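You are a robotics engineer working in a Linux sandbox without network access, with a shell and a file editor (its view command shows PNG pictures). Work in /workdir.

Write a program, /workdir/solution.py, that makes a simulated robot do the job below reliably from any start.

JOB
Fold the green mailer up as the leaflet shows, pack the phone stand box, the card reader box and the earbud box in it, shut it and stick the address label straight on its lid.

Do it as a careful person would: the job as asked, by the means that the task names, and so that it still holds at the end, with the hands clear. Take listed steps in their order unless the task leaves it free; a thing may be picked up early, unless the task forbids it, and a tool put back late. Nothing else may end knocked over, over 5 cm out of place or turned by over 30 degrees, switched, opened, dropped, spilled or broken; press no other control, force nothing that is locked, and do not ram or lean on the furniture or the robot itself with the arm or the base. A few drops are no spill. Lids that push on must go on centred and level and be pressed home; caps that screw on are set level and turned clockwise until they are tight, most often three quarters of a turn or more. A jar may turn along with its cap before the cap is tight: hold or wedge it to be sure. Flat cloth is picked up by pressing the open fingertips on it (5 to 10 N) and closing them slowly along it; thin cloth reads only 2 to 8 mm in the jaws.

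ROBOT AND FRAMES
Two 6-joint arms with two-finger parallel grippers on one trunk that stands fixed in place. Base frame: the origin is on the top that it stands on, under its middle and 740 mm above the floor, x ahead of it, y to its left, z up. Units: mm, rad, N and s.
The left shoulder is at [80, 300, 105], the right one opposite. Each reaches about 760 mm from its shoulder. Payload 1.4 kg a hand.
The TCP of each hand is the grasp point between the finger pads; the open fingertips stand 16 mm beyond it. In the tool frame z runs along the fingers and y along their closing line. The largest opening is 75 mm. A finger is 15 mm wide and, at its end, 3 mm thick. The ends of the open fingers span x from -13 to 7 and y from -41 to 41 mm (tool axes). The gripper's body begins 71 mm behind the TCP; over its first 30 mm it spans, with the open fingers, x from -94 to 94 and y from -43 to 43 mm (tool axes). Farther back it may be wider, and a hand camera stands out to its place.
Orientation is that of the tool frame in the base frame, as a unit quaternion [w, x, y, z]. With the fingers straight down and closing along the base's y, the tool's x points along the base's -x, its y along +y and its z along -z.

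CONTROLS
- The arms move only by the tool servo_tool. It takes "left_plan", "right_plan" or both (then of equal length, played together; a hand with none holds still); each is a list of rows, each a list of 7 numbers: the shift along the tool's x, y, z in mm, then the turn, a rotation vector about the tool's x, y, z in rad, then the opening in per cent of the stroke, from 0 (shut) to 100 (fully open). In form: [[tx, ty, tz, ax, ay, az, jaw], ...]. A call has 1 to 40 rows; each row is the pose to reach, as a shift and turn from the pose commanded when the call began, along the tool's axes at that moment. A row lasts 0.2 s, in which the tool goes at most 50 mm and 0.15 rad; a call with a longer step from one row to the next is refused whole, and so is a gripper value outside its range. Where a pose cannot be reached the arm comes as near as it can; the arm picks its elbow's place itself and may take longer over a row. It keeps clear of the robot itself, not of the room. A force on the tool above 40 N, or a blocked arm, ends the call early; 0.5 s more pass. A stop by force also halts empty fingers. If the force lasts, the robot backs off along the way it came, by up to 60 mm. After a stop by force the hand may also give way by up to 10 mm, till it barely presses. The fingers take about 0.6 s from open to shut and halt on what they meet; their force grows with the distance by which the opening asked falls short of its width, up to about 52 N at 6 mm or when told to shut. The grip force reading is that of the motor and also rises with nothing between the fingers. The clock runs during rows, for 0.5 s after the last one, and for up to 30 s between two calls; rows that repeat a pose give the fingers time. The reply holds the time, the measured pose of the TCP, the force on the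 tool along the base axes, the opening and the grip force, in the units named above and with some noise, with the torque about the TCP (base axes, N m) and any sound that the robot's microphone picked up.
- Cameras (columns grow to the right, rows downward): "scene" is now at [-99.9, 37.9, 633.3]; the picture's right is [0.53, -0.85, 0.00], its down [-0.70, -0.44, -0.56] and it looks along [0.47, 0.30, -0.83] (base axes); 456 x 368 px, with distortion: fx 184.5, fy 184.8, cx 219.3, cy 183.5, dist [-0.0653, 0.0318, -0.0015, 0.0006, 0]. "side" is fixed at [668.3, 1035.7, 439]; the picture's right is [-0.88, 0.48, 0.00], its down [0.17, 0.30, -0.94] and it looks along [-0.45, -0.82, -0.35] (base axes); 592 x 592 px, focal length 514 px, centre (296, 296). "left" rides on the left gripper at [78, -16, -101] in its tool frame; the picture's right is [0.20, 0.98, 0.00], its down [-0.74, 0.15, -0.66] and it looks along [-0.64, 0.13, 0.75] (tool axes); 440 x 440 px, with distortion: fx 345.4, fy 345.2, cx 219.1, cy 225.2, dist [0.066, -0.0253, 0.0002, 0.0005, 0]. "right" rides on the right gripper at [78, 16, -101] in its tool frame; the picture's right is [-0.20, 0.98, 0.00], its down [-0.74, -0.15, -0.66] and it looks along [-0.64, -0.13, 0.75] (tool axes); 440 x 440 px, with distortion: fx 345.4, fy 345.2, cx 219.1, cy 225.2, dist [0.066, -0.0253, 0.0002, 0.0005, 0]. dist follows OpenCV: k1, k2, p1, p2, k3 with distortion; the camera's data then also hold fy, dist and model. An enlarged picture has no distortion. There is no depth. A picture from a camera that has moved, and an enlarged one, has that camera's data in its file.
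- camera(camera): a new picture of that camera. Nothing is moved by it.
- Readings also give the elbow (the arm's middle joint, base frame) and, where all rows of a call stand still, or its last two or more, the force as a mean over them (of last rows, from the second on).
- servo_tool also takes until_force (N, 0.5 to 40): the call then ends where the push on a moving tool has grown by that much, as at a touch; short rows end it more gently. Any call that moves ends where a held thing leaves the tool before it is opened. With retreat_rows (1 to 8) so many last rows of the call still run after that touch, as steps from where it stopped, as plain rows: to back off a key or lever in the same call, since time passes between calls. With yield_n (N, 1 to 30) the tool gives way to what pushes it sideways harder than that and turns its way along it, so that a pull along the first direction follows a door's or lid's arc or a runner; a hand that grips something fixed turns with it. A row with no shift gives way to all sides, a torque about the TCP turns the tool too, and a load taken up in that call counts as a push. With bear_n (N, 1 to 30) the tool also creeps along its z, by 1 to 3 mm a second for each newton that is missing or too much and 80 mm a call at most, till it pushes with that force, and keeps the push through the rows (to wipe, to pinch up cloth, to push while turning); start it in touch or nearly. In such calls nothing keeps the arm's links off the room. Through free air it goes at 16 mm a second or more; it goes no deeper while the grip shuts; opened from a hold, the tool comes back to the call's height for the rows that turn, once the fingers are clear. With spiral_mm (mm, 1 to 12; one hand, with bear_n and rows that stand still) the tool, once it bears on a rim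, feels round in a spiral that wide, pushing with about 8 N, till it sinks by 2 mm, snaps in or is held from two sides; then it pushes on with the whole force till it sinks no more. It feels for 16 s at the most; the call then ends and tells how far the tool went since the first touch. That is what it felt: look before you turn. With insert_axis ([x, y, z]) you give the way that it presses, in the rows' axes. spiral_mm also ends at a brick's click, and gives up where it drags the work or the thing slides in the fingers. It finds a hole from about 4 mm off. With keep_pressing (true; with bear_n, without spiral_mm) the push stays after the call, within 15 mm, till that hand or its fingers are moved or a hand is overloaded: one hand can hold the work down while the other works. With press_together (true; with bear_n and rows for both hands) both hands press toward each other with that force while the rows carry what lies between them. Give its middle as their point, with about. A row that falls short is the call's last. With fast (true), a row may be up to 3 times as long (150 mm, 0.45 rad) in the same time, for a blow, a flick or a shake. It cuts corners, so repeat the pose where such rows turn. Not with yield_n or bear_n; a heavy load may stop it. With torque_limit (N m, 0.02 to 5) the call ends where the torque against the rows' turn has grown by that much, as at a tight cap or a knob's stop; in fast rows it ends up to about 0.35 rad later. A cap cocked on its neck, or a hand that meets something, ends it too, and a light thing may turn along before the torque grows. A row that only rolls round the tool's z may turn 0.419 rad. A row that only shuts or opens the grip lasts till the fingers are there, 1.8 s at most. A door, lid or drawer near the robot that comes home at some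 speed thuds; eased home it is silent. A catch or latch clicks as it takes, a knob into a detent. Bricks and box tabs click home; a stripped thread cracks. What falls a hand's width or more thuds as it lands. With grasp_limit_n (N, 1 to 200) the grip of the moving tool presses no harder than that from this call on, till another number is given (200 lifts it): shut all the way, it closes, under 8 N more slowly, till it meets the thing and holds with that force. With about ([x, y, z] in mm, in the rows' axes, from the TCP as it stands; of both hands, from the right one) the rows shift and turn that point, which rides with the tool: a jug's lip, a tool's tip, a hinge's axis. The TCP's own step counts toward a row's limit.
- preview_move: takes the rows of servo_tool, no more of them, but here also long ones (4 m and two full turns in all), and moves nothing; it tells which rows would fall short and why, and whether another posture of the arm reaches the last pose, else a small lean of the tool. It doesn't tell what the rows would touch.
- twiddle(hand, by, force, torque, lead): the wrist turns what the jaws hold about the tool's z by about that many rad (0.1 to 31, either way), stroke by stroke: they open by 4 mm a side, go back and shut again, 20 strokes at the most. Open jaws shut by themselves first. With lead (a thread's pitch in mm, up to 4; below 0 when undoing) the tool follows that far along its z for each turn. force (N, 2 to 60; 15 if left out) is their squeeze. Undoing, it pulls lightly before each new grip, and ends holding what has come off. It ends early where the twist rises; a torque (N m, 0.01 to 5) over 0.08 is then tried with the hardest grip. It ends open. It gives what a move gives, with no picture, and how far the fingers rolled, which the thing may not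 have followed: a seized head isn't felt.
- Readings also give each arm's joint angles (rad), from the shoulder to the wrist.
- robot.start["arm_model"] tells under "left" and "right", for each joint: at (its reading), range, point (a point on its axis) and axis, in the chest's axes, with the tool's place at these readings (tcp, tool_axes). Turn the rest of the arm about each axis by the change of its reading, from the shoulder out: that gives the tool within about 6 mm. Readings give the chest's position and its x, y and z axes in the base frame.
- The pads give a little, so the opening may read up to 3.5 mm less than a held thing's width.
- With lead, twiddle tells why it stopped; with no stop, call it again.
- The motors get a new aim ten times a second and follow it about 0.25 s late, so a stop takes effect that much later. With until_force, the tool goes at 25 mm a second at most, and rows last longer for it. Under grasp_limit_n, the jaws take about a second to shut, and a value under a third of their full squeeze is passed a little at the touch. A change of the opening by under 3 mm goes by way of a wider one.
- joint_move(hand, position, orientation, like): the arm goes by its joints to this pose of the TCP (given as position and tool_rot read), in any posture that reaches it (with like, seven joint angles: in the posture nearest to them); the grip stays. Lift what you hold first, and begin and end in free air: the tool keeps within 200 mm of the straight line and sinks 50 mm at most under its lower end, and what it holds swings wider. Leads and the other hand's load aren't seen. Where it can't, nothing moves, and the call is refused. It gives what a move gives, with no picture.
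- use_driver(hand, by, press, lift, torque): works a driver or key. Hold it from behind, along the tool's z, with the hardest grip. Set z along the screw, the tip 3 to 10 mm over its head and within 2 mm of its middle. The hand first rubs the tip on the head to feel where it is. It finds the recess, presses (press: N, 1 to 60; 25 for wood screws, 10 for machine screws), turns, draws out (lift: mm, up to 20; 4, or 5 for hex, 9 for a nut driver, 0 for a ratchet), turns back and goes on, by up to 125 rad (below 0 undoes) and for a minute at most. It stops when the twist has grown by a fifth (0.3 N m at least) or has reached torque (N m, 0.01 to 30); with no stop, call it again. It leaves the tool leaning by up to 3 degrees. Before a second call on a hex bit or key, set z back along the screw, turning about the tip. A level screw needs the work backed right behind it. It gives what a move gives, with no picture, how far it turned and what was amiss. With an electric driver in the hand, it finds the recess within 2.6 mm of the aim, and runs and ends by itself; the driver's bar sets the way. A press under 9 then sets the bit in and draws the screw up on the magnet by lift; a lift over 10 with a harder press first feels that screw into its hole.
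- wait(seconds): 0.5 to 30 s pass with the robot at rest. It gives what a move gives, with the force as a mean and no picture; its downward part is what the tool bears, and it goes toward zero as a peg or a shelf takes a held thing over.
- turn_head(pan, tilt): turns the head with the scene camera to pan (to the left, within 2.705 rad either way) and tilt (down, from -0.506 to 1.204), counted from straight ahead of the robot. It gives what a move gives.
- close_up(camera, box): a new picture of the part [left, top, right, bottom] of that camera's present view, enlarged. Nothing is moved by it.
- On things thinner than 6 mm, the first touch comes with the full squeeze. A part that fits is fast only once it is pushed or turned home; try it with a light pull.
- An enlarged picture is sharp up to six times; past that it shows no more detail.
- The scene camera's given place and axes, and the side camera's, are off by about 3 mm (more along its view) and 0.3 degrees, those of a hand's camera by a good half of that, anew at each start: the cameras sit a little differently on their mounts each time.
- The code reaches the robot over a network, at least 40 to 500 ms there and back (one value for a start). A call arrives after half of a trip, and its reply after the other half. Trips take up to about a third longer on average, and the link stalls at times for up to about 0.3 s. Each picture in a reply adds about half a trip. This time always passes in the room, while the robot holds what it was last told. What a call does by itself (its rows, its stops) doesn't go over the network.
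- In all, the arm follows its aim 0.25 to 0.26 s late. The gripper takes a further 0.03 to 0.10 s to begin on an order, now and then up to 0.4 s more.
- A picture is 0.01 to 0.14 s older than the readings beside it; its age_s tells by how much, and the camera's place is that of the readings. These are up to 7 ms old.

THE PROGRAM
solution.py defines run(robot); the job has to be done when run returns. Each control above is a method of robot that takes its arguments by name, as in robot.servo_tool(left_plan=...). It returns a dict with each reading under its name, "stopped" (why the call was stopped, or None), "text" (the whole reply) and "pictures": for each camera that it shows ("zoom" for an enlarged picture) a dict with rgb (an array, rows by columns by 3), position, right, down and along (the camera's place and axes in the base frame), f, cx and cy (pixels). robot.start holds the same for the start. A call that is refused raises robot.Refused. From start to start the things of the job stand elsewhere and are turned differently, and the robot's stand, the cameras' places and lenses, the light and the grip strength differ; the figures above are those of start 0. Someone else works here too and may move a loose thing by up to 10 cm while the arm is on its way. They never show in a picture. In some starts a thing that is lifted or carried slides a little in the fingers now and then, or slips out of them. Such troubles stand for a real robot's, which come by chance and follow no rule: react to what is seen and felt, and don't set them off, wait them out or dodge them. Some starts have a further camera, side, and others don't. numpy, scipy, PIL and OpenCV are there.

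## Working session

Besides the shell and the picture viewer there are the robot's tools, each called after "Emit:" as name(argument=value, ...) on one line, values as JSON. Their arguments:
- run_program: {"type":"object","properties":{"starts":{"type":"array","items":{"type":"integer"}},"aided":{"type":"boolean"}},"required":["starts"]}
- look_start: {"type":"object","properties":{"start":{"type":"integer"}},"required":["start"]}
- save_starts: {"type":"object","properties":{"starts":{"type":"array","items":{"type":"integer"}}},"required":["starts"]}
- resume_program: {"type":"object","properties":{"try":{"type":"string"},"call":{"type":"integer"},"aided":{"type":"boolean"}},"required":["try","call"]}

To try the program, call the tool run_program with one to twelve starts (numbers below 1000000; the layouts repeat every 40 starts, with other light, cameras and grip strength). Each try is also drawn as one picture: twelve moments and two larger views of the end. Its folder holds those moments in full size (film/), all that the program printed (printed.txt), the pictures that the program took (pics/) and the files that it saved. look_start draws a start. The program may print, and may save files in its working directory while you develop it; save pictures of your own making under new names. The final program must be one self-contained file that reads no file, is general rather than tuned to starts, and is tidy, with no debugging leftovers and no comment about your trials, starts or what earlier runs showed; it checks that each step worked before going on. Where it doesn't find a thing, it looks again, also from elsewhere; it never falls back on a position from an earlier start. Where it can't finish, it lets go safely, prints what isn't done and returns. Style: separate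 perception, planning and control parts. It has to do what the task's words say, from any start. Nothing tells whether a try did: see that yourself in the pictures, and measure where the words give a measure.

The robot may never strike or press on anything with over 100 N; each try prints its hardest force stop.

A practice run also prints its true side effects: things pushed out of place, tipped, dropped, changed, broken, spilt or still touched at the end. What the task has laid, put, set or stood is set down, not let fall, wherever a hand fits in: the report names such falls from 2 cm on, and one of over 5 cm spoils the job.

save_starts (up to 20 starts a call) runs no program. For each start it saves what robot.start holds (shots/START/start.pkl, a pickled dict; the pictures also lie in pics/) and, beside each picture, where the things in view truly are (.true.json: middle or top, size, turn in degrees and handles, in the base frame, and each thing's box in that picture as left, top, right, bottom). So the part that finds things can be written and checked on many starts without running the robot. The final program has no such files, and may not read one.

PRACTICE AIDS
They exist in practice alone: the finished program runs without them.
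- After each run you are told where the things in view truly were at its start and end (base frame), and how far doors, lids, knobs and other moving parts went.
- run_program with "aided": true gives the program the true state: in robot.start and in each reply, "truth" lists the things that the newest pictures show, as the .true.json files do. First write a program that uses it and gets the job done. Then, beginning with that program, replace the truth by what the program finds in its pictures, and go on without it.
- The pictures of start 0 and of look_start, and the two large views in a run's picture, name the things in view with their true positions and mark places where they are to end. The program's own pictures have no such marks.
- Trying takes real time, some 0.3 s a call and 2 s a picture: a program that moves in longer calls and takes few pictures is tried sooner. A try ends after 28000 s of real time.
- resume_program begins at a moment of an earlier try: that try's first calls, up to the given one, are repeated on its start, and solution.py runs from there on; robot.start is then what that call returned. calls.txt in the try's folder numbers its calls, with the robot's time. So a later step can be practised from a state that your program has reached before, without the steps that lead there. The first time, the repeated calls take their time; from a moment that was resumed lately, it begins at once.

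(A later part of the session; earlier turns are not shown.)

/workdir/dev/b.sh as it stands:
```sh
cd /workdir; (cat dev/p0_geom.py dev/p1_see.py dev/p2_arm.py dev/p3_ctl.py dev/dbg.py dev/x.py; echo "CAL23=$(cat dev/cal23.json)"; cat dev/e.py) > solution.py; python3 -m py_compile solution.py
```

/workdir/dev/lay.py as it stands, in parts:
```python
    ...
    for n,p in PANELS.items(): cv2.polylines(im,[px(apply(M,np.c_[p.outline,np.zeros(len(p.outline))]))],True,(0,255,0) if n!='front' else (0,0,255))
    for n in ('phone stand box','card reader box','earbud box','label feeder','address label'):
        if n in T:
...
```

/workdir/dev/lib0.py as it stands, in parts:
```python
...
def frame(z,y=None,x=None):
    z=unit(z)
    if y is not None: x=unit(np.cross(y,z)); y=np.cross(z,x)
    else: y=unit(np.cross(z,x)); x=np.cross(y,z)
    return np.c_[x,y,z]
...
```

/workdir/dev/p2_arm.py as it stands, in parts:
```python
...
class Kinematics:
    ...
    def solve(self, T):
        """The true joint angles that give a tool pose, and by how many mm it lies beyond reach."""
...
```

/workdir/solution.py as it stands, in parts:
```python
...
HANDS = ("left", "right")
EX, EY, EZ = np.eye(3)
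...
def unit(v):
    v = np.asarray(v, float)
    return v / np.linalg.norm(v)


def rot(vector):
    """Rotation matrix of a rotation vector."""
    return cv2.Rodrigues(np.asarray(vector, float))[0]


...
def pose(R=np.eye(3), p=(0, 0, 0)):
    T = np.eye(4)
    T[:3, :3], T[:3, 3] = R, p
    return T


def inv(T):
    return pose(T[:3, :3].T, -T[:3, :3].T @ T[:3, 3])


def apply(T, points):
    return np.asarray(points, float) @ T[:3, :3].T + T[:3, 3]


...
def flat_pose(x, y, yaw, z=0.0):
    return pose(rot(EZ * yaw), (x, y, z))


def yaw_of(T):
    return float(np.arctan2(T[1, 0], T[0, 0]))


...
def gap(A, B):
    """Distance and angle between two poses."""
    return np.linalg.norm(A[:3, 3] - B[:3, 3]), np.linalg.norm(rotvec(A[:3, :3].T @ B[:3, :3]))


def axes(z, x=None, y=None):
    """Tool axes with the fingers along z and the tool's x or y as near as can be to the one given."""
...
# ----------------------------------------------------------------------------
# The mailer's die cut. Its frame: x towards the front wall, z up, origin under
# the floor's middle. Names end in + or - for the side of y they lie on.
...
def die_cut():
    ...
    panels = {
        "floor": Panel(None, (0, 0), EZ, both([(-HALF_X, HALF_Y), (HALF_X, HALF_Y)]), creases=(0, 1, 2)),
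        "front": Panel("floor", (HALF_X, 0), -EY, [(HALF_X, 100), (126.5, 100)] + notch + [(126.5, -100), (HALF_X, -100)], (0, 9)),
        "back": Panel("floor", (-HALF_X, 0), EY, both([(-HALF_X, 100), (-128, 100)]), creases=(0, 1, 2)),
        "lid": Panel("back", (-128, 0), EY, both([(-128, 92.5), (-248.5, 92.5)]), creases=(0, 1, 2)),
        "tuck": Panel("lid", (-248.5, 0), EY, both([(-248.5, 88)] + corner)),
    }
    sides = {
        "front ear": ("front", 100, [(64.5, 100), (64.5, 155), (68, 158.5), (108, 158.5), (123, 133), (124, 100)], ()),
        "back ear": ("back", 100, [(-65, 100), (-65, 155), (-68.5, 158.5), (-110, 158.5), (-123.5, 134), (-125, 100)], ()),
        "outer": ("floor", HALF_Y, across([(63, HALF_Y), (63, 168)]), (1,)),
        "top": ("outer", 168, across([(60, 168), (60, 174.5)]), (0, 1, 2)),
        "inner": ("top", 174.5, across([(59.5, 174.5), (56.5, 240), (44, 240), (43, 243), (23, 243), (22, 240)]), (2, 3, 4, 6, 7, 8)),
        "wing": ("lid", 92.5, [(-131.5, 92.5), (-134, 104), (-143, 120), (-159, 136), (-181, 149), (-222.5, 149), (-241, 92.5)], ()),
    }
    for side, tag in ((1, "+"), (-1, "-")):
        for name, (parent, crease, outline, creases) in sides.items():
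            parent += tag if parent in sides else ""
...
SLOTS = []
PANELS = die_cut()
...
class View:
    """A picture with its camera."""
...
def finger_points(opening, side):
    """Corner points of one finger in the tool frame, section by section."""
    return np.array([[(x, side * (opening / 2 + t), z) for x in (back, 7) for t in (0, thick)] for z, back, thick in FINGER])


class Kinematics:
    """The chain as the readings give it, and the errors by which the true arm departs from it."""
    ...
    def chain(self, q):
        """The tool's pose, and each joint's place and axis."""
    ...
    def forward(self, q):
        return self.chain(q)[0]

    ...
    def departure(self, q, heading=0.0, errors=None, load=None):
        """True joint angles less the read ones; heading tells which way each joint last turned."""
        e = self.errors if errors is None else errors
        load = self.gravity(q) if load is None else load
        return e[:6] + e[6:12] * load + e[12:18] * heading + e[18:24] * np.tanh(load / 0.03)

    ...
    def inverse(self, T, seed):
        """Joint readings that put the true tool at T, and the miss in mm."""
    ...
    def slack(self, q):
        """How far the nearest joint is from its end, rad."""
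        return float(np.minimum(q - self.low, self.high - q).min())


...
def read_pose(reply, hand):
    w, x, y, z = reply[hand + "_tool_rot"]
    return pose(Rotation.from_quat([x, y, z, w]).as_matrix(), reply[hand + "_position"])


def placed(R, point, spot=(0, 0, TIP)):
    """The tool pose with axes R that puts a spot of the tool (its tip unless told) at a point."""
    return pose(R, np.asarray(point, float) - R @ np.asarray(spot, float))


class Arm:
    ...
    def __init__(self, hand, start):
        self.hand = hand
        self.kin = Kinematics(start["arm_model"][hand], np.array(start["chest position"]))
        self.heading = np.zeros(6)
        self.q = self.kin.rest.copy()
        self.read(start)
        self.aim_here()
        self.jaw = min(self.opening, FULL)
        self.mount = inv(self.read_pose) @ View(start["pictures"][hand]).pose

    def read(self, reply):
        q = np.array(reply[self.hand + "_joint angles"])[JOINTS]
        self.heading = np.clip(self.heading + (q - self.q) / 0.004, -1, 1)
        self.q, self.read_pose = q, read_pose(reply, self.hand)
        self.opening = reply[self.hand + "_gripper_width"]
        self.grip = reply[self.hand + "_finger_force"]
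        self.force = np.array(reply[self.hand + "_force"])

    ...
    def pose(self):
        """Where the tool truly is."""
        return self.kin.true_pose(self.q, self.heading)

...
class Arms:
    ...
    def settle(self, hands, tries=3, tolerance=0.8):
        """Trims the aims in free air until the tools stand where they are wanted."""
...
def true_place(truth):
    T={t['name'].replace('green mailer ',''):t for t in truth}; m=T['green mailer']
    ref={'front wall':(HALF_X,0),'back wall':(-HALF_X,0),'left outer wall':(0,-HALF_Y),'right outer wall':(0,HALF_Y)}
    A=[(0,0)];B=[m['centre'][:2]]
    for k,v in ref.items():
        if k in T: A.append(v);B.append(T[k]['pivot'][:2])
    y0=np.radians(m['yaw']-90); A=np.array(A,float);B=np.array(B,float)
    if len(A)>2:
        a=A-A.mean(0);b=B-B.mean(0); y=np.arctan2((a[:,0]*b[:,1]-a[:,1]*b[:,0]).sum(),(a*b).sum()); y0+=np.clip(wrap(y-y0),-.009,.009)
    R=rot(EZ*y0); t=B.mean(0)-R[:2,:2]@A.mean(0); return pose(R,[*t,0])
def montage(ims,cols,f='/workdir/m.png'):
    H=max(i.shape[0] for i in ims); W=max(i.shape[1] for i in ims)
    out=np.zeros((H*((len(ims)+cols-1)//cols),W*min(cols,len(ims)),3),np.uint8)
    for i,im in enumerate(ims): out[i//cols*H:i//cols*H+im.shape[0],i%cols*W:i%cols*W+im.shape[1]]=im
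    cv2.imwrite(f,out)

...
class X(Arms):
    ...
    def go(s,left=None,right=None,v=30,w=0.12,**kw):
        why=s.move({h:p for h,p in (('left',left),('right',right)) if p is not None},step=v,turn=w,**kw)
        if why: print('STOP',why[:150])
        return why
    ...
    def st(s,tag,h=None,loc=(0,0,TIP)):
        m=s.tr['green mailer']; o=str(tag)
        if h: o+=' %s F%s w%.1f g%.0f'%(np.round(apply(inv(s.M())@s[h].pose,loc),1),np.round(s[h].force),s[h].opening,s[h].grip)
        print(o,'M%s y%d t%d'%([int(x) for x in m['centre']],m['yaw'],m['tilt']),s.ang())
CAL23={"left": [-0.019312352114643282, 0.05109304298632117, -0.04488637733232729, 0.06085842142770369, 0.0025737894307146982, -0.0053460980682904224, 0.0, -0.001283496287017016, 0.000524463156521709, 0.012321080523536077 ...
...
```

```bash
cd /workdir
cat > dev/twin.py <<'EOF'
"""Local MuJoCo stand-in for the robot (dev only)."""
import mujoco, os, sys
for _f in ('p0_geom','p1_see','p2_arm','dbg'): exec(open(f'/workdir/dev/{_f}.py').read())
from scipy.spatial import ConvexHull
PAR=dict(mu_f=1.0,mu_c=0.45,mu_t=0.4,k=1.6,y0=9,hard=0.33,creep=0.006,noslip=0,dt=0.002,kp=[300,450,450,35,30,20],lag=[.7,3,1.5,10,9.5,8])
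TN={'front':'front wall','back':'back wall','lid':'lid','tuck':'tuck flap'}
for t,s in (('+','right'),('-','left')):
    for a,b in (('front ear','front ear'),('back ear','back ear'),('outer','outer wall'),('top','wall top'),('inner','inner wall'),('wing','lid wing')): TN[a+t]=s+' '+b
ITEMS={'phone stand box':((100,45,17),(200,45,45),.12),'card reader box':((70,40,17),(215,190,50),.06),'earbud box':((55,55,20),(120,70,170),.06)}
def things(s):
    T={}
    for f in glob.glob(f'/workdir/shots/{s%40}/pics/*.true.json'):
        for t in json.load(open(f))['things']: T[t['name'].replace('green mailer ','')]=t
    return T
def mailer(T):
    m=T['green mailer']; y=np.radians(m['yaw']); c=np.array(m['centre'][:2]); best=None
    for k in range(4):
        M=flat_pose(*c,y+k*np.pi/2); e=0
        for n,p in PANELS.items():
            if n in TN and TN[n] in T: e+=np.linalg.norm(apply(M,[*p.outline.mean(0),0])[:2]-T[TN[n]]['centre'][:2])
        if 'inside' in T: e+=np.linalg.norm(apply(M,[-4,0,0])[:2]-T['inside']['top'][:2])
        if best is None or e<best[0]: best=e,M
    return best[1]
def S(v): return ' '.join('%.6g'%x for x in np.ravel(v))
def Q(R): x,y,z,w=Rotation.from_matrix(R).as_quat(); return [w,x,y,z]
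class Refused(Exception): pass
class Twin:
    Refused=Refused
    def __init__(s,start,errors=True,angles=None,place=None,aided=True,items=True,**par):
        s.P=P={**PAR,**par}; s.aided=aided; s.rng=rng=np.random.default_rng(start); s.number=start
        s.st=st=pickle.load(open(f'/workdir/shots/{start%40}/start.pkl','rb')); T=things(start)
        s.kin={h:Kinematics(st['arm_model'][h],np.array(st['chest position'])) for h in HANDS}
        for h in HANDS:
            if errors: s.kin[h].errors=rng.normal(0,1,30)*Kinematics.SPREAD*0.7; s.kin[h].errors[12:24]=0
        s.mount={h:inv(s._rp(st,h))@View(st['pictures'][h]).pose for h in HANDS}
        meshes=[]; s.colour={}
        def mesh(pts): meshes.append(f'<mesh name="m{len(meshes)}" vertex="{S(np.array(pts)/1000)}"/>'); return f'type="mesh" mesh="m{len(meshes)-1}"'
        def cap(a,b,r,t='capsule'): return f'type="{t}" fromto="{S(np.r_[a,b]/1000)}" size="{r/1000}"'
        body=''; act=''; eq=''
        for hi,h in enumerate(HANDS):
            K=s.kin[h]; F,pl,tu=K.chain(np.zeros(6)); tp=lambda p:apply(F,p); ct=f'contype="{2<<hi}" conaffinity="{1|8|(4>>hi)}"'; g=lambda n,x,c='.25 .25 .26':f'<geom name="{h} {n}" {x} {ct} mass="0" rgba="{c} 1" friction="{P["mu_f"]}" priority="1"/>'
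            G=['',g('upper',cap(pl[1]+EZ*50,pl[2],33),'.8 .8 .8'),g('fore',cap(pl[2]-EX*60+EZ*30,pl[3],30),'.8 .8 .8')+g('elbow',cap(pl[2]-EY*15,pl[2]+EY*15,40)),
               g('wrist',cap(pl[3],pl[4]-EX*60,22))+g('motor',cap(pl[4]-EX*38,pl[4]-EX*100,31,'cylinder')),g('j6',cap(tp((-44,0,-185)),tp((-44,0,-130)),31,'cylinder')),
               g('body',cap(tp((-44,0,-130)),tp((-44,0,-75)),31,'cylinder'))+g('rail',mesh([tp((x,y,z)) for x in(-96,7) for y in(-43,43) for z in(-75,-60)]))+g('lump',mesh([tp((x,y,z)) for x in(-97,-70) for y in(-20,20) for z in(-98,-73)]))
               +g('camera',mesh(apply(F@s.mount[h],[(x,y,z) for x in(-13,13) for y in(-13,13) for z in(-22,-2)])))+g('rod',cap(tp((-20,0,-110)),apply(F@s.mount[h],(0,0,-14)),4))]
            com=[pl[0],(pl[1]+pl[2])/2,(pl[2]+pl[3])/2,pl[4],pl[4],tp((-38,0,-90))]; b=''
            for j in range(6):
                kp=P['kp'][j]; b+=f'<body name="{h}{j}" gravcomp="1"><inertial pos="{S(com[j]/1000)}" mass="{[.3,1.2,1,.45,.35,.6][j]}" diaginertia=".001 .001 .001"/><joint name="{h}{j}" pos="{S(pl[j]/1000)}" axis="{S(tu[j])}" armature="{.03 if j<3 else .004}" damping="{kp*.05}" frictionloss="{kp*P["lag"][j]/1000}" solreffriction="0.005 1" solimpfriction=".99 .99 .001"/>'+G[j]
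                act+=f'<position name="{h}{j}" joint="{h}{j}" kp="{kp}"/>'
            for sd in(1,-1):
                fp=finger_points(0,sd); b+=f'<body name="{h}f{sd}" gravcomp="1"><inertial pos="{S(tp((0,0,-30))/1000)}" mass=".05" diaginertia="1e-4 1e-4 1e-4"/><joint name="{h}f{sd}" type="slide" axis="{S(F[:3,1]*sd)}" range="0 .0375" armature=".3" damping="60" solreflimit=".004 1" solimplimit=".99 .999 .001"/>'
                b+=''.join(g(f'finger{sd}_{i}',mesh(tp(fp[i:i+2].reshape(-1,3)))) for i in range(len(fp)-1))+'</body>'
            b+=f'<site name="{h}" pos="{S(F[:3,3]/1000)}" quat="{S(Q(F[:3,:3]))}"/>'+'</body>'*6; body+=b
            eq+=f'<joint joint1="{h}f1" joint2="{h}f-1" solref=".004 1" solimp=".99 .999 .001"/>'
            act+=f'<position name="{h}g" joint="{h}f1" kp="35000" forcerange="-104 104"/>'
        M=mailer(T) if place is None else place
        def panel(n):
            p=PANELS[n]; o=p.outline.copy()
            if p.parent:
                nrm=np.cross(p.axis,EZ)[:2]; d=(o-p.pivot[:2])@nrm; o=o+np.outer(np.where(np.abs(d)<.1,1.5,0),nrm)
            if n.startswith('inner'): o=o[np.abs(o[:,1])<241]; o[:,1]=np.clip(o[:,1],-239.4,239.4)
            if n=='floor': o=o*[60/61.5,101.5/103]
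            if n.startswith('outer'): o[:,1]=np.clip(o[:,1],-167,167)
            area=abs(cv2.contourArea(p.outline.astype(np.float32)))
            x=f'<body name="{n}"'+(f' pos="{S(M[:3,3]/1000)}" quat="{S(Q(M[:3,:3]))}"><freejoint name="floor"/>' if not p.parent else f'><joint name="{n}" pos="{S(p.pivot/1000)}" axis="{S(p.axis)}" armature="2e-5" damping=".002" range="-1.2 {1.65 if n[:-1] in("top","inner") else 3.1}"/>')
            x+=f'<geom name="{n}" {mesh([(*v,z) for v in o for z in(0,3)])} mass="{area*5e-7}" contype="1" conaffinity="9" friction="{P["mu_c"]}" rgba=".3 .5 .36 1"/>'
            if n=='floor': x+=''.join(f'<site name="slot{t}" pos="0 {sd*.0965} .0015"/>' for t,sd in(('+',1),('-',-1)))
            return x+''.join(panel(c) for c in PANELS if PANELS[c].parent==n)+'</body>'
        body+=panel('floor')
        for t,sd in(('+',1),('-',-1)): eq+=f'<joint name="latch{t}" joint1="inner{t}" joint2="top{t}" polycoef="3.1416 -1 0 0 0" active="false" solref=".004 1" solimp=".99 .999 .001"/>'
        s.loose=[]
        for n,(sz,col,m) in {**ITEMS,'label feeder':((120,118,75),(50,55,62),1.0)}.items():
            if n not in T or (not items and n in ITEMS): continue
            t=T[n]; s.loose.append(n); body+=f'<body name="{n}" pos="{t["centre"][0]/1000} {t["centre"][1]/1000} {sz[2]/2000}" quat="{S(Q(rot(EZ*np.radians(t["yaw"]))))}"><freejoint name="{n}"/><geom name="{n}" type="box" size="{S(np.array(sz)/2000)}" mass="{m}" contype="1" conaffinity="9" friction=".5" rgba="{S(np.array(col)/255)} 1"/></body>'
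        xml=f'''<mujoco><compiler angle="radian" autolimits="true"/><option timestep="{P['dt']}" integrator="implicitfast" cone="elliptic" impratio="10" noslip_iterations="{P['noslip']}"/>
<default><geom solref=".004 1" solimp=".98 .998 .001"/></default><asset>{''.join(meshes)}</asset><worldbody><geom name="table" type="plane" size="2 2 1" contype="8" conaffinity="7" friction="{P['mu_t']}" rgba=".5 .45 .33 1"/>{body}</worldbody><equality>{eq}</equality><actuator>{act}</actuator></mujoco>'''
        s.m=m=mujoco.MjModel.from_xml_string(xml); s.d=d=mujoco.MjData(m)
        s.qi={h:[m.joint(f'{h}{j}').qposadr[0] for j in range(6)] for h in HANDS}; s.ai={h:[m.actuator(f'{h}{j}').id for j in range(6)] for h in HANDS}
        s.cn=[n for n in PANELS if n!='floor']; s.ci=np.array([m.joint(n).qposadr[0] for n in s.cn]); s.cj=np.array([m.joint(n).id for n in s.cn])
        s.clen=np.array([np.linalg.norm(PANELS[n].outline[0]-PANELS[n].outline[-1]) for n in s.cn])/1000
        m.jnt_stiffness[s.cj]=P['k']*s.clen*2; s.plastic=np.zeros(len(s.cn))
        for n,a in (angles or {}).items(): i=s.cn.index(n); d.qpos[s.ci[i]]=s.plastic[i]=np.radians(a)
        s.cmd={}; s.goal={}; s.jaw={h:75. for h in HANDS}; s.jnow=dict(s.jaw); s.limit={h:200 for h in HANDS}; s.head=list(st['head pan, tilt'])
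        for h in HANDS:
            K=s.kin[h]; q=K.rest; d.qpos[s.qi[h]]=d.ctrl[s.ai[h]]=q+K.departure(q); s.cmd[h]=K.forward(q)
            for sd in(1,-1): d.joint(f'{h}f{sd}').qpos=.0375
        s.scene_err=pose(rot(rng.normal(0,.004,3)),rng.normal(0,2.5,3)) if errors else np.eye(4)
        s.faces=None; s.film=[]; s.hits={}; s.calls=0; s.peak=0; s.sound=[]; s.filming=None; s.run(0.2)
        s.start={**s.reply(),'arm_model':st['arm_model'],'pictures':{c:s.picture(c) for c in('scene','left','right')}}; s.start['pictures']['side']=st['pictures']['side']
    def _rp(s,r,h): w,x,y,z=r[h+'_tool_rot']; return pose(Rotation.from_quat([x,y,z,w]).as_matrix(),r[h+'_position'])
    def qread(s,h): K=s.kin[h]; q=s.d.qpos[s.qi[h]]; return q-K.departure(q-K.errors[:6])
    def tool(s,h): return pose(s.d.site(h).xmat.reshape(3,3),s.d.site(h).xpos*1000)
    def body(s,n): return pose(s.d.body(n).xmat.reshape(3,3),s.d.body(n).xpos*1000)
    def angles(s): return dict(zip(s.cn,np.degrees(s.d.qpos[s.ci])))
    def contacts(s):
        f=np.zeros(6)
        for i,c in enumerate(s.d.contact):
            mujoco.mj_contactForce(s.m,s.d,i,f)
            if f[0]>.05: yield s.m.geom(c.geom1).name,s.m.geom(c.geom2).name,c.frame.reshape(3,3).T@f[:3],c.pos*1000
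    def force(s,h): return sum([f*(b.startswith(h)-a.startswith(h)) for a,b,f,_ in s.contacts()],np.zeros(3))
    def touching(s):
        o={}
        for a,b,f,_ in s.contacts():
            k=(a.split('_')[0],b.split('_')[0])
            if k[0]!='table' or k[1].startswith(HANDS): o[k]=o.get(k,0)+f
        return ', '.join('%s|%s %.1f'%(*k,np.linalg.norm(f)) for k,f in o.items() if np.linalg.norm(f)>.2)
    def run(s,t,to=None):
        m,d,P=s.m,s.d,s.P; n=max(1,round(t/.02)); frm={h:d.ctrl[s.ai[h]].copy() for h in HANDS}
        for i in range(n):
            for h in HANDS:
                if to and h in to: d.ctrl[s.ai[h]]=frm[h]+(to[h]-frm[h])*(i+1)/n
                w=2000*d.joint(h+'f1').qpos[0]; s.jnow[h]=np.clip(s.jnow[h]+np.clip((s.jaw[h] or -6)-s.jnow[h],-2.5,2.5),w-7,w+7); a=m.actuator(h+'g'); d.ctrl[a.id]=s.jnow[h]/2000; a.forcerange[0]=-2*min(52,s.limit[h])
            a=d.qpos[s.ci]; e=a-s.plastic; y=np.radians(P['y0']); b=P['hard']/(1-P['hard'])*s.plastic
            ex=e-b; s.plastic+=np.sign(ex)*np.maximum(np.abs(ex)-y,0)*(1-P['hard'])+e*P['creep']*.02*(np.abs(e)>y); m.qpos_spring[s.ci]=s.plastic
            for t_ in'+-':
                k=m.equality('latch'+t_).id
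                if not d.eq_active[k]:
                    p=apply(inv(s.body('floor'))@s.body('inner'+t_),(0,240*(1 if t_=='+' else -1),1.5))
                    if abs(p[1])>95 and p[2]<4 and d.joint('top'+t_).qpos[0]>1: d.eq_active[k]=1; s.sound.append('click')
            mujoco.mj_step(m,d,round(.02/P['dt']))
        for a,b,f,_ in s.contacts():
            k=(a.split('_')[0],b.split('_')[0])
            if (a.startswith(HANDS) and 'finger' not in a) or (b.startswith(HANDS) and 'finger' not in b) or (a.startswith(HANDS) and b.startswith(HANDS) and a[0]!=b[0]): s.hits[k]=max(s.hits.get(k,0),round(float(np.linalg.norm(f)),1))
    def servo_tool(s,left_plan=None,right_plan=None,until_force=None,grasp_limit_n=None,fast=False):
        plans={h:np.array(p,float) for h,p in zip(HANDS,(left_plan,right_plan)) if p is not None}; s.calls+=1; s.run(.1); T0={h:s.cmd[h] for h in plans}; n=len(next(iter(plans.values())))
        Ts={h:[T0[h]]+[T0[h]@pose(rot(r[3:6]),r[:3]) for r in p] for h,p in plans.items()}; k=3 if fast else 1
        for h,p in plans.items():
            if len(p)!=n or not 1<=n<=40 or p[:,6].min()<0 or p[:,6].max()>100 or any(gap(a,b)[0]>50*k or gap(a,b)[1]>.15*k for a,b in zip(Ts[h],Ts[h][1:])): raise Refused('bad rows')
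            if grasp_limit_n: s.limit[h]=grasp_limit_n
        stopped=None; f0={h:s.force(h) for h in plans}; text=''
        for i in range(n):
            to={}
            for h,p in plans.items():
                K=s.kin[h]; q=np.clip(K.solve(Ts[h][i+1])[0],K.low,K.high); to[h]=q+K.departure(q); s.cmd[h]=Ts[h][i+1]; s.jaw[h]=p[i,6]*.75
                if gap(K.forward(q),s.cmd[h])[0]>5: s.cmd[h]=K.forward(q); text=f'{h} hand out of reach'
            s.run(.2 if not until_force else max(.2,max(gap(Ts[h][i],Ts[h][i+1])[0] for h in plans)/25),to)
            for h in plans:
                f=s.force(h); s.peak=max(s.peak,np.linalg.norm(f))
                if np.linalg.norm(f)>40 or (until_force and np.linalg.norm(f-f0[h])>until_force): stopped=f'stopped in row {i+1} ({h} hand): force {np.linalg.norm(f):.0f} N'
            if stopped:
                for h in plans: s.d.ctrl[s.ai[h]]=s.d.qpos[s.qi[h]]; s.cmd[h]=s.kin[h].forward(s.qread(h))
                break
        s.run(.5); return s.reply(stopped,text)
    def wait(s,seconds): s.run(min(seconds,5)); return s.reply()
    def turn_head(s,pan,tilt): s.head=[pan,tilt]; return s.reply()
    def camera(s,camera): s.run(.1); return {**s.reply(),'pictures':{camera:s.picture(camera)}}
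    def close_up(s,camera,box): s.run(.1); return {**s.reply(),'pictures':{'zoom':s.picture(camera,box)}}
    def truth(s):
        M=s.body('floor'); o=[dict(name='green mailer',centre=list(apply(M,(0,0,1.5))),yaw=np.degrees(yaw_of(M))+90,tilt=np.degrees(np.arccos(min(1,M[2,2]))))]
        o+=[dict(name='green mailer '+TN[n],now=a,pivot=list(apply(s.body(n),PANELS[n].pivot))) for n,a in s.angles().items()]
        return o+[dict(name=n,centre=list(s.body(n)[:3,3]),yaw=np.degrees(yaw_of(s.body(n)))) for n in s.loose]
    def reply(s,stopped=None,text=''):
        r={'stopped':stopped,'text':text+''.join('\nheard: '+x for x in s.sound),'time_s':s.d.time,'chest position':s.st['chest position'],'head pan, tilt':s.head,'pictures':{}}; s.sound=[]
        for h in HANDS:
            q=s.qread(h); T=s.kin[h].forward(q); r.update({h+'_position':list(T[:3,3]),h+'_tool_rot':Q(T[:3,:3]),h+'_force':list(s.force(h)+s.rng.normal(0,2,3)),h+'_gripper_width':2000*s.d.joint(h+'f1').qpos[0],h+'_finger_force':max(0,-s.d.actuator(h+'g').force[0]/2),h+'_joint angles':list(np.insert(q,2,0))})
        if s.aided: r['truth']=s.truth()
        if s.filming: s.shot(*s.filming)
        return r
    # ---- drawing
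    def _faces(s):
        s.faces=[]; m=s.m
        for g in range(1,m.ngeom):
            t,z=m.geom_type[g],m.geom_size[g]*1000; n=m.geom(g).name
            if n in PANELS: continue
            if t==7: i=m.geom_dataid[g]; V=m.mesh_vert[m.mesh_vertadr[i]:m.mesh_vertadr[i]+m.mesh_vertnum[i]]*1000.
            elif t==6: V=np.array([(a,b,c) for a in(-1,1) for b in(-1,1) for c in(-1,1)])*z
            else: V=np.array([(z[0]*np.cos(a),z[0]*np.sin(a),c*(z[1]+(z[0]*.6 if t==3 else 0))) for a in np.arange(8)*np.pi/4 for c in(-1,1)])
            H=ConvexHull(V); F=[]
            for e in np.unique(np.round(H.equations,3),axis=0):
                W=V[np.abs(V@e[:3]+e[3])<.2]
                if len(W)<3: continue
                c=W.mean(0); u=unit(W[0]-c); F.append((W[np.argsort(np.arctan2((W-c)@np.cross(e[:3],u),(W-c)@u))],e[:3],m.geom_rgba[g,:3]*255))
            s.faces.append((g,n,F))
        for n,p in PANELS.items():
            o=p.outline; col=np.array([78,128,92.]); F=[(np.c_[o,np.full(len(o),z)],EZ*(1 if z else -1),col) for z in(0,3)]; sg=np.sign(cv2.contourArea(o.astype(np.float32),True))
            for a,b in zip(o,np.roll(o,-1,0)): F.append((np.array([(*a,0),(*b,0),(*b,3),(*a,3)]),unit([(b-a)[1]*sg,(a-b)[0]*sg,0]),np.array([120,100,70.]) if any((a==c[0]).all() and (b==c[1]).all() for c in p.cuts) else col))
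            if n=='floor': F+=[(np.c_[sl,np.full(4,3.05)],EZ,np.array([50,40,30.])) for sl in SLOTS]
            s.faces.append((None,n,F))
    def render(s,C,f,c,size):
        if s.faces is None: s._faces()
        W,H=size; im=np.empty((H,W,3),np.uint8); im[:]=(135,120,88); iz=np.zeros((H,W),np.float32); B=inv(C)
        for g,n,F in s.faces:
            T=B@(s.body(n) if g is None else pose(s.d.geom_xmat[g].reshape(3,3),s.d.geom_xpos[g]*1000))
            for V,nr,col in F:
                N=T[:3,:3]@nr; P=apply(T,V); dd=N@P[0]
                if dd>-1e-3 or P[:,2].max()<8: continue
                if P[:,2].min()<8:
                    o=[]
                    for a,b in zip(P,np.roll(P,-1,0)):
                        if a[2]>=8: o.append(a)
                        if (a[2]>=8)!=(b[2]>=8): o.append(a+(b-a)*(8-a[2])/(b[2]-a[2]))
                    P=np.array(o)
                uv=P[:,:2]/P[:,2:]*f+c; lo=np.maximum(np.floor(uv.min(0)),0).astype(int); hi=np.minimum(np.ceil(uv.max(0))+1,size).astype(int)
                if (hi<=lo).any(): continue
                k=np.zeros((hi-lo)[::-1],np.uint8); cv2.fillPoly(k,[np.clip((uv-lo)*16,-3e5,3e5).astype(np.int32)],1,shift=4)
                z=((N[0]*(np.arange(lo[0],hi[0])-c[0])/f)[None]+(N[1]*(np.arange(lo[1],hi[1])-c[1])/f+N[2])[:,None])/dd; z=np.minimum(z,1/P[:,2].min())
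                sl=np.s_[lo[1]:hi[1],lo[0]:hi[0]]; k=(k>0)&(z>iz[sl]); iz[sl][k]=z[k]; im[sl][k]=np.clip(col*(.72+.33*((C[:3,:3]@N)@[.3,.4,.86])),0,255)
        return im
    def picture(s,cam,box=None):
        p=s.st['pictures'][cam]
        if cam=='scene':
            pan,tilt=s.head; C=pose(rot(EZ*pan)@rot(EY*tilt)@np.array([[0,0,1],[-1,0,0],[0,-1,0.]]),np.array([-160,0,633.3-(tilt-.977)*64])+rot(EZ*pan)@EX*(71+(.977-tilt)*67)); true=C@s.scene_err
        elif cam=='side': true=C=View(p).pose
        else: e=s.kin[cam].errors; C=s.kin[cam].forward(s.qread(cam))@s.mount[cam]; true=s.tool(cam)@s.mount[cam]@pose(rot(e[27:]),e[24:27])
        f,c,size=p['f'],np.array([p['cx'],p['cy']]),np.array(p['rgb'].shape[1::-1])
        if box is not None: box=np.array(box,float); k=512/(box[2:]-box[:2]).max(); f,c,size=f*k,(c-box[:2])*k,np.round((box[2:]-box[:2])*k).astype(int)
        im=cv2.resize(s.render(true,2*f,2*c-.5,size*2),None,fx=.5,fy=.5,interpolation=cv2.INTER_AREA)
        return dict(rgb=im,position=C[:3,3],right=C[:3,0],down=C[:3,1],along=C[:3,2],f=f,cx=c[0],cy=c[1])
    def shot(s,az=30,el=35,half=200,at=(0,0,50),tag=''):
        M=s.body('floor'); M=flat_pose(*M[:2,3],yaw_of(M)); az,el=np.radians([az,el]); z=-M[:3,:3]@[np.cos(az)*np.cos(el),np.sin(az)*np.cos(el),np.sin(el)]
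        im=s.render(pose(axes(z,y=-EZ),apply(M,at)-z*1200),160*1200/half,np.array([160.,140]),np.array([320,280]))[:,:,::-1].copy(); cv2.putText(im,f'{s.calls} {tag}',(3,14),0,.45,(0,255,255),1); s.film.append(im)
    def save(s,cols=5,most=20): montage([s.film[i] for i in np.unique(np.linspace(0,len(s.film)-1,most).round().astype(int))],cols)
EOF
cat > dev/tw.py <<'EOF'
# python3 dev/tw.py START [k=v ...] : runs solution.py on the twin
import sys; sys.path.insert(0,'/workdir/dev')
from twin import *
kw={a.split('=')[0]:eval(a.split('=',1)[1]) for a in sys.argv[2:]}; filming=kw.pop('film',None)
t0=time.time(); r=Twin(int(sys.argv[1]),**kw); r.filming=filming; os.makedirs('/tmp/tw',exist_ok=True); os.chdir('/tmp/tw')
g={'__name__':'solution'}; exec(compile(open('/workdir/solution.py').read(),'solution.py','exec'),g); g['CAL23']={h:list(r.kin[h].errors) for h in HANDS}; g['TW']=r
try: g['run'](r)
finally:
    print('sim %.0fs real %.0fs calls %d peak %.0fN hits %s'%(r.d.time,time.time()-t0,r.calls,r.peak,r.hits))
    if r.film: r.save()
EOF
cat > dev/e.py <<'EOF'
def run(robot):
    c=X(robot,CAL23,23); M=c.M(); Xa,Ya,Za=M[:3,:3].T; L=c['left']
    p=lambda *a: apply(M,a)
    def tool(roll,w,x,z): return placed(rot(-Ya*np.radians(roll))@axes(-Za,y=Xa),p(x,50,z),(0,-w/2,16))
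    x=56;w=75
    c.go(left=[(tool(0,w,x,85),w),tool(0,w,x,15)],hold=1); c.settle(['left'])
    c.go(left=tool(-2,w,x,-3),v=6,hold=1)
    c.go(left=0,hold=5,grasp_limit_n=15); c.st('sq','left',(0,-L.opening/2,16))
    for a in [0,7,14,19,24,29,34,40]:
        c.go(left=tool(a,L.opening,x+1,-3),w=0.05); c.st(a,'left',(0,L.opening/2,16)); print(TW.touching())
EOF
sh dev/b.sh; python3 dev/tw.py 23 film='(80,25,220)'
```

```text
sq [57.2 50.8  2.9] F[ 3. -2. 21.] w69.2 g15 M[259, 95, 1] y85 t0 
0 [126.3  50.9   3.5] F[ 0. -1. 15.] w68.3 g15 M[259, 95, 1] y85 t0 fw=3
left finger1|front 15.7, left finger-1|floor 23.4
7 [125.4  50.9  12.3] F[ 0.  3. 21.] w66.4 g15 M[259, 95, 1] y85 t0 fw=10
left finger1|front 16.2, left finger-1|floor 25.4
14 [123.6  50.9  20.1] F[ 1.  3. 20.] w60.5 g15 M[257, 95, 1] y85 t0 fw=17
left finger1|front 17.0, left finger-1|front 28.7
19 [121.4  50.8  26.3] F[ 0. -2. 23.] w58.9 g15 M[257, 95, 1] y85 t0 fw=22
left finger1|front 18.8, left finger-1|front 28.0
24 [119.   50.8  31.9] F[-2.  0. 22.] w57.4 g15 M[257, 95, 1] y85 t0 fw=26
left finger1|front 19.7, left finger-1|front 29.1
29 [81.2 52.6 12.2] F[-3. -1.  1.] w-0.0 g15 M[260, 94, 1] y85 t0 fw=10

34 [71.  50.2  5.1] F[ 8. -2.  7.] w-0.0 g15 M[253, 93, 2] y86 t0 fw=3 bw=-1
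left finger-1|front 7.5
40 [70.5 50.2  5.3] F[3. 1. 6.] w-0.0 g15 M[253, 93, 2] y86 t0 fw=3 bw=-1
left finger-1|front 7.4
sim 22s real 6s calls 14 peak 26N hits {}
```

```bash
cd /workdir; ls; ls dev; wc -l dev/*.py
```

```text
__pycache__
blank.png
dev
m.png
pics
runs
shots
solution.py
start0
b.sh
cal23.json
dbg.py
e.py
fits.pkl
lay.py
lib0.py
m.sh
mont.py
p0_geom.py
p1_see.py
p2_arm.py
p2_old.py
p3_ctl.py
t1.py
t10.py
t2.py
t3.py
t4.py
t5.py
t6.py
t7.py
t8.py
t9.py
tw.py
twin.py
x.py
   28 dev/dbg.py
   10 dev/e.py
   28 dev/lay.py
  128 dev/lib0.py
   12 dev/mont.py
  156 dev/p0_geom.py
  173 dev/p1_see.py
  112 dev/p2_arm.py
   86 dev/p2_old.py
  162 dev/p3_ctl.py
   30 dev/t1.py
   11 dev/t10.py
   19 dev/t2.py
   19 dev/t3.py
   16 dev/t4.py
   38 dev/t5.py
   40 dev/t6.py
   16 dev/t7.py
   13 dev/t8.py
   11 dev/t9.py
   10 dev/tw.py
  212 dev/twin.py
   40 dev/x.py
 1370 total
```

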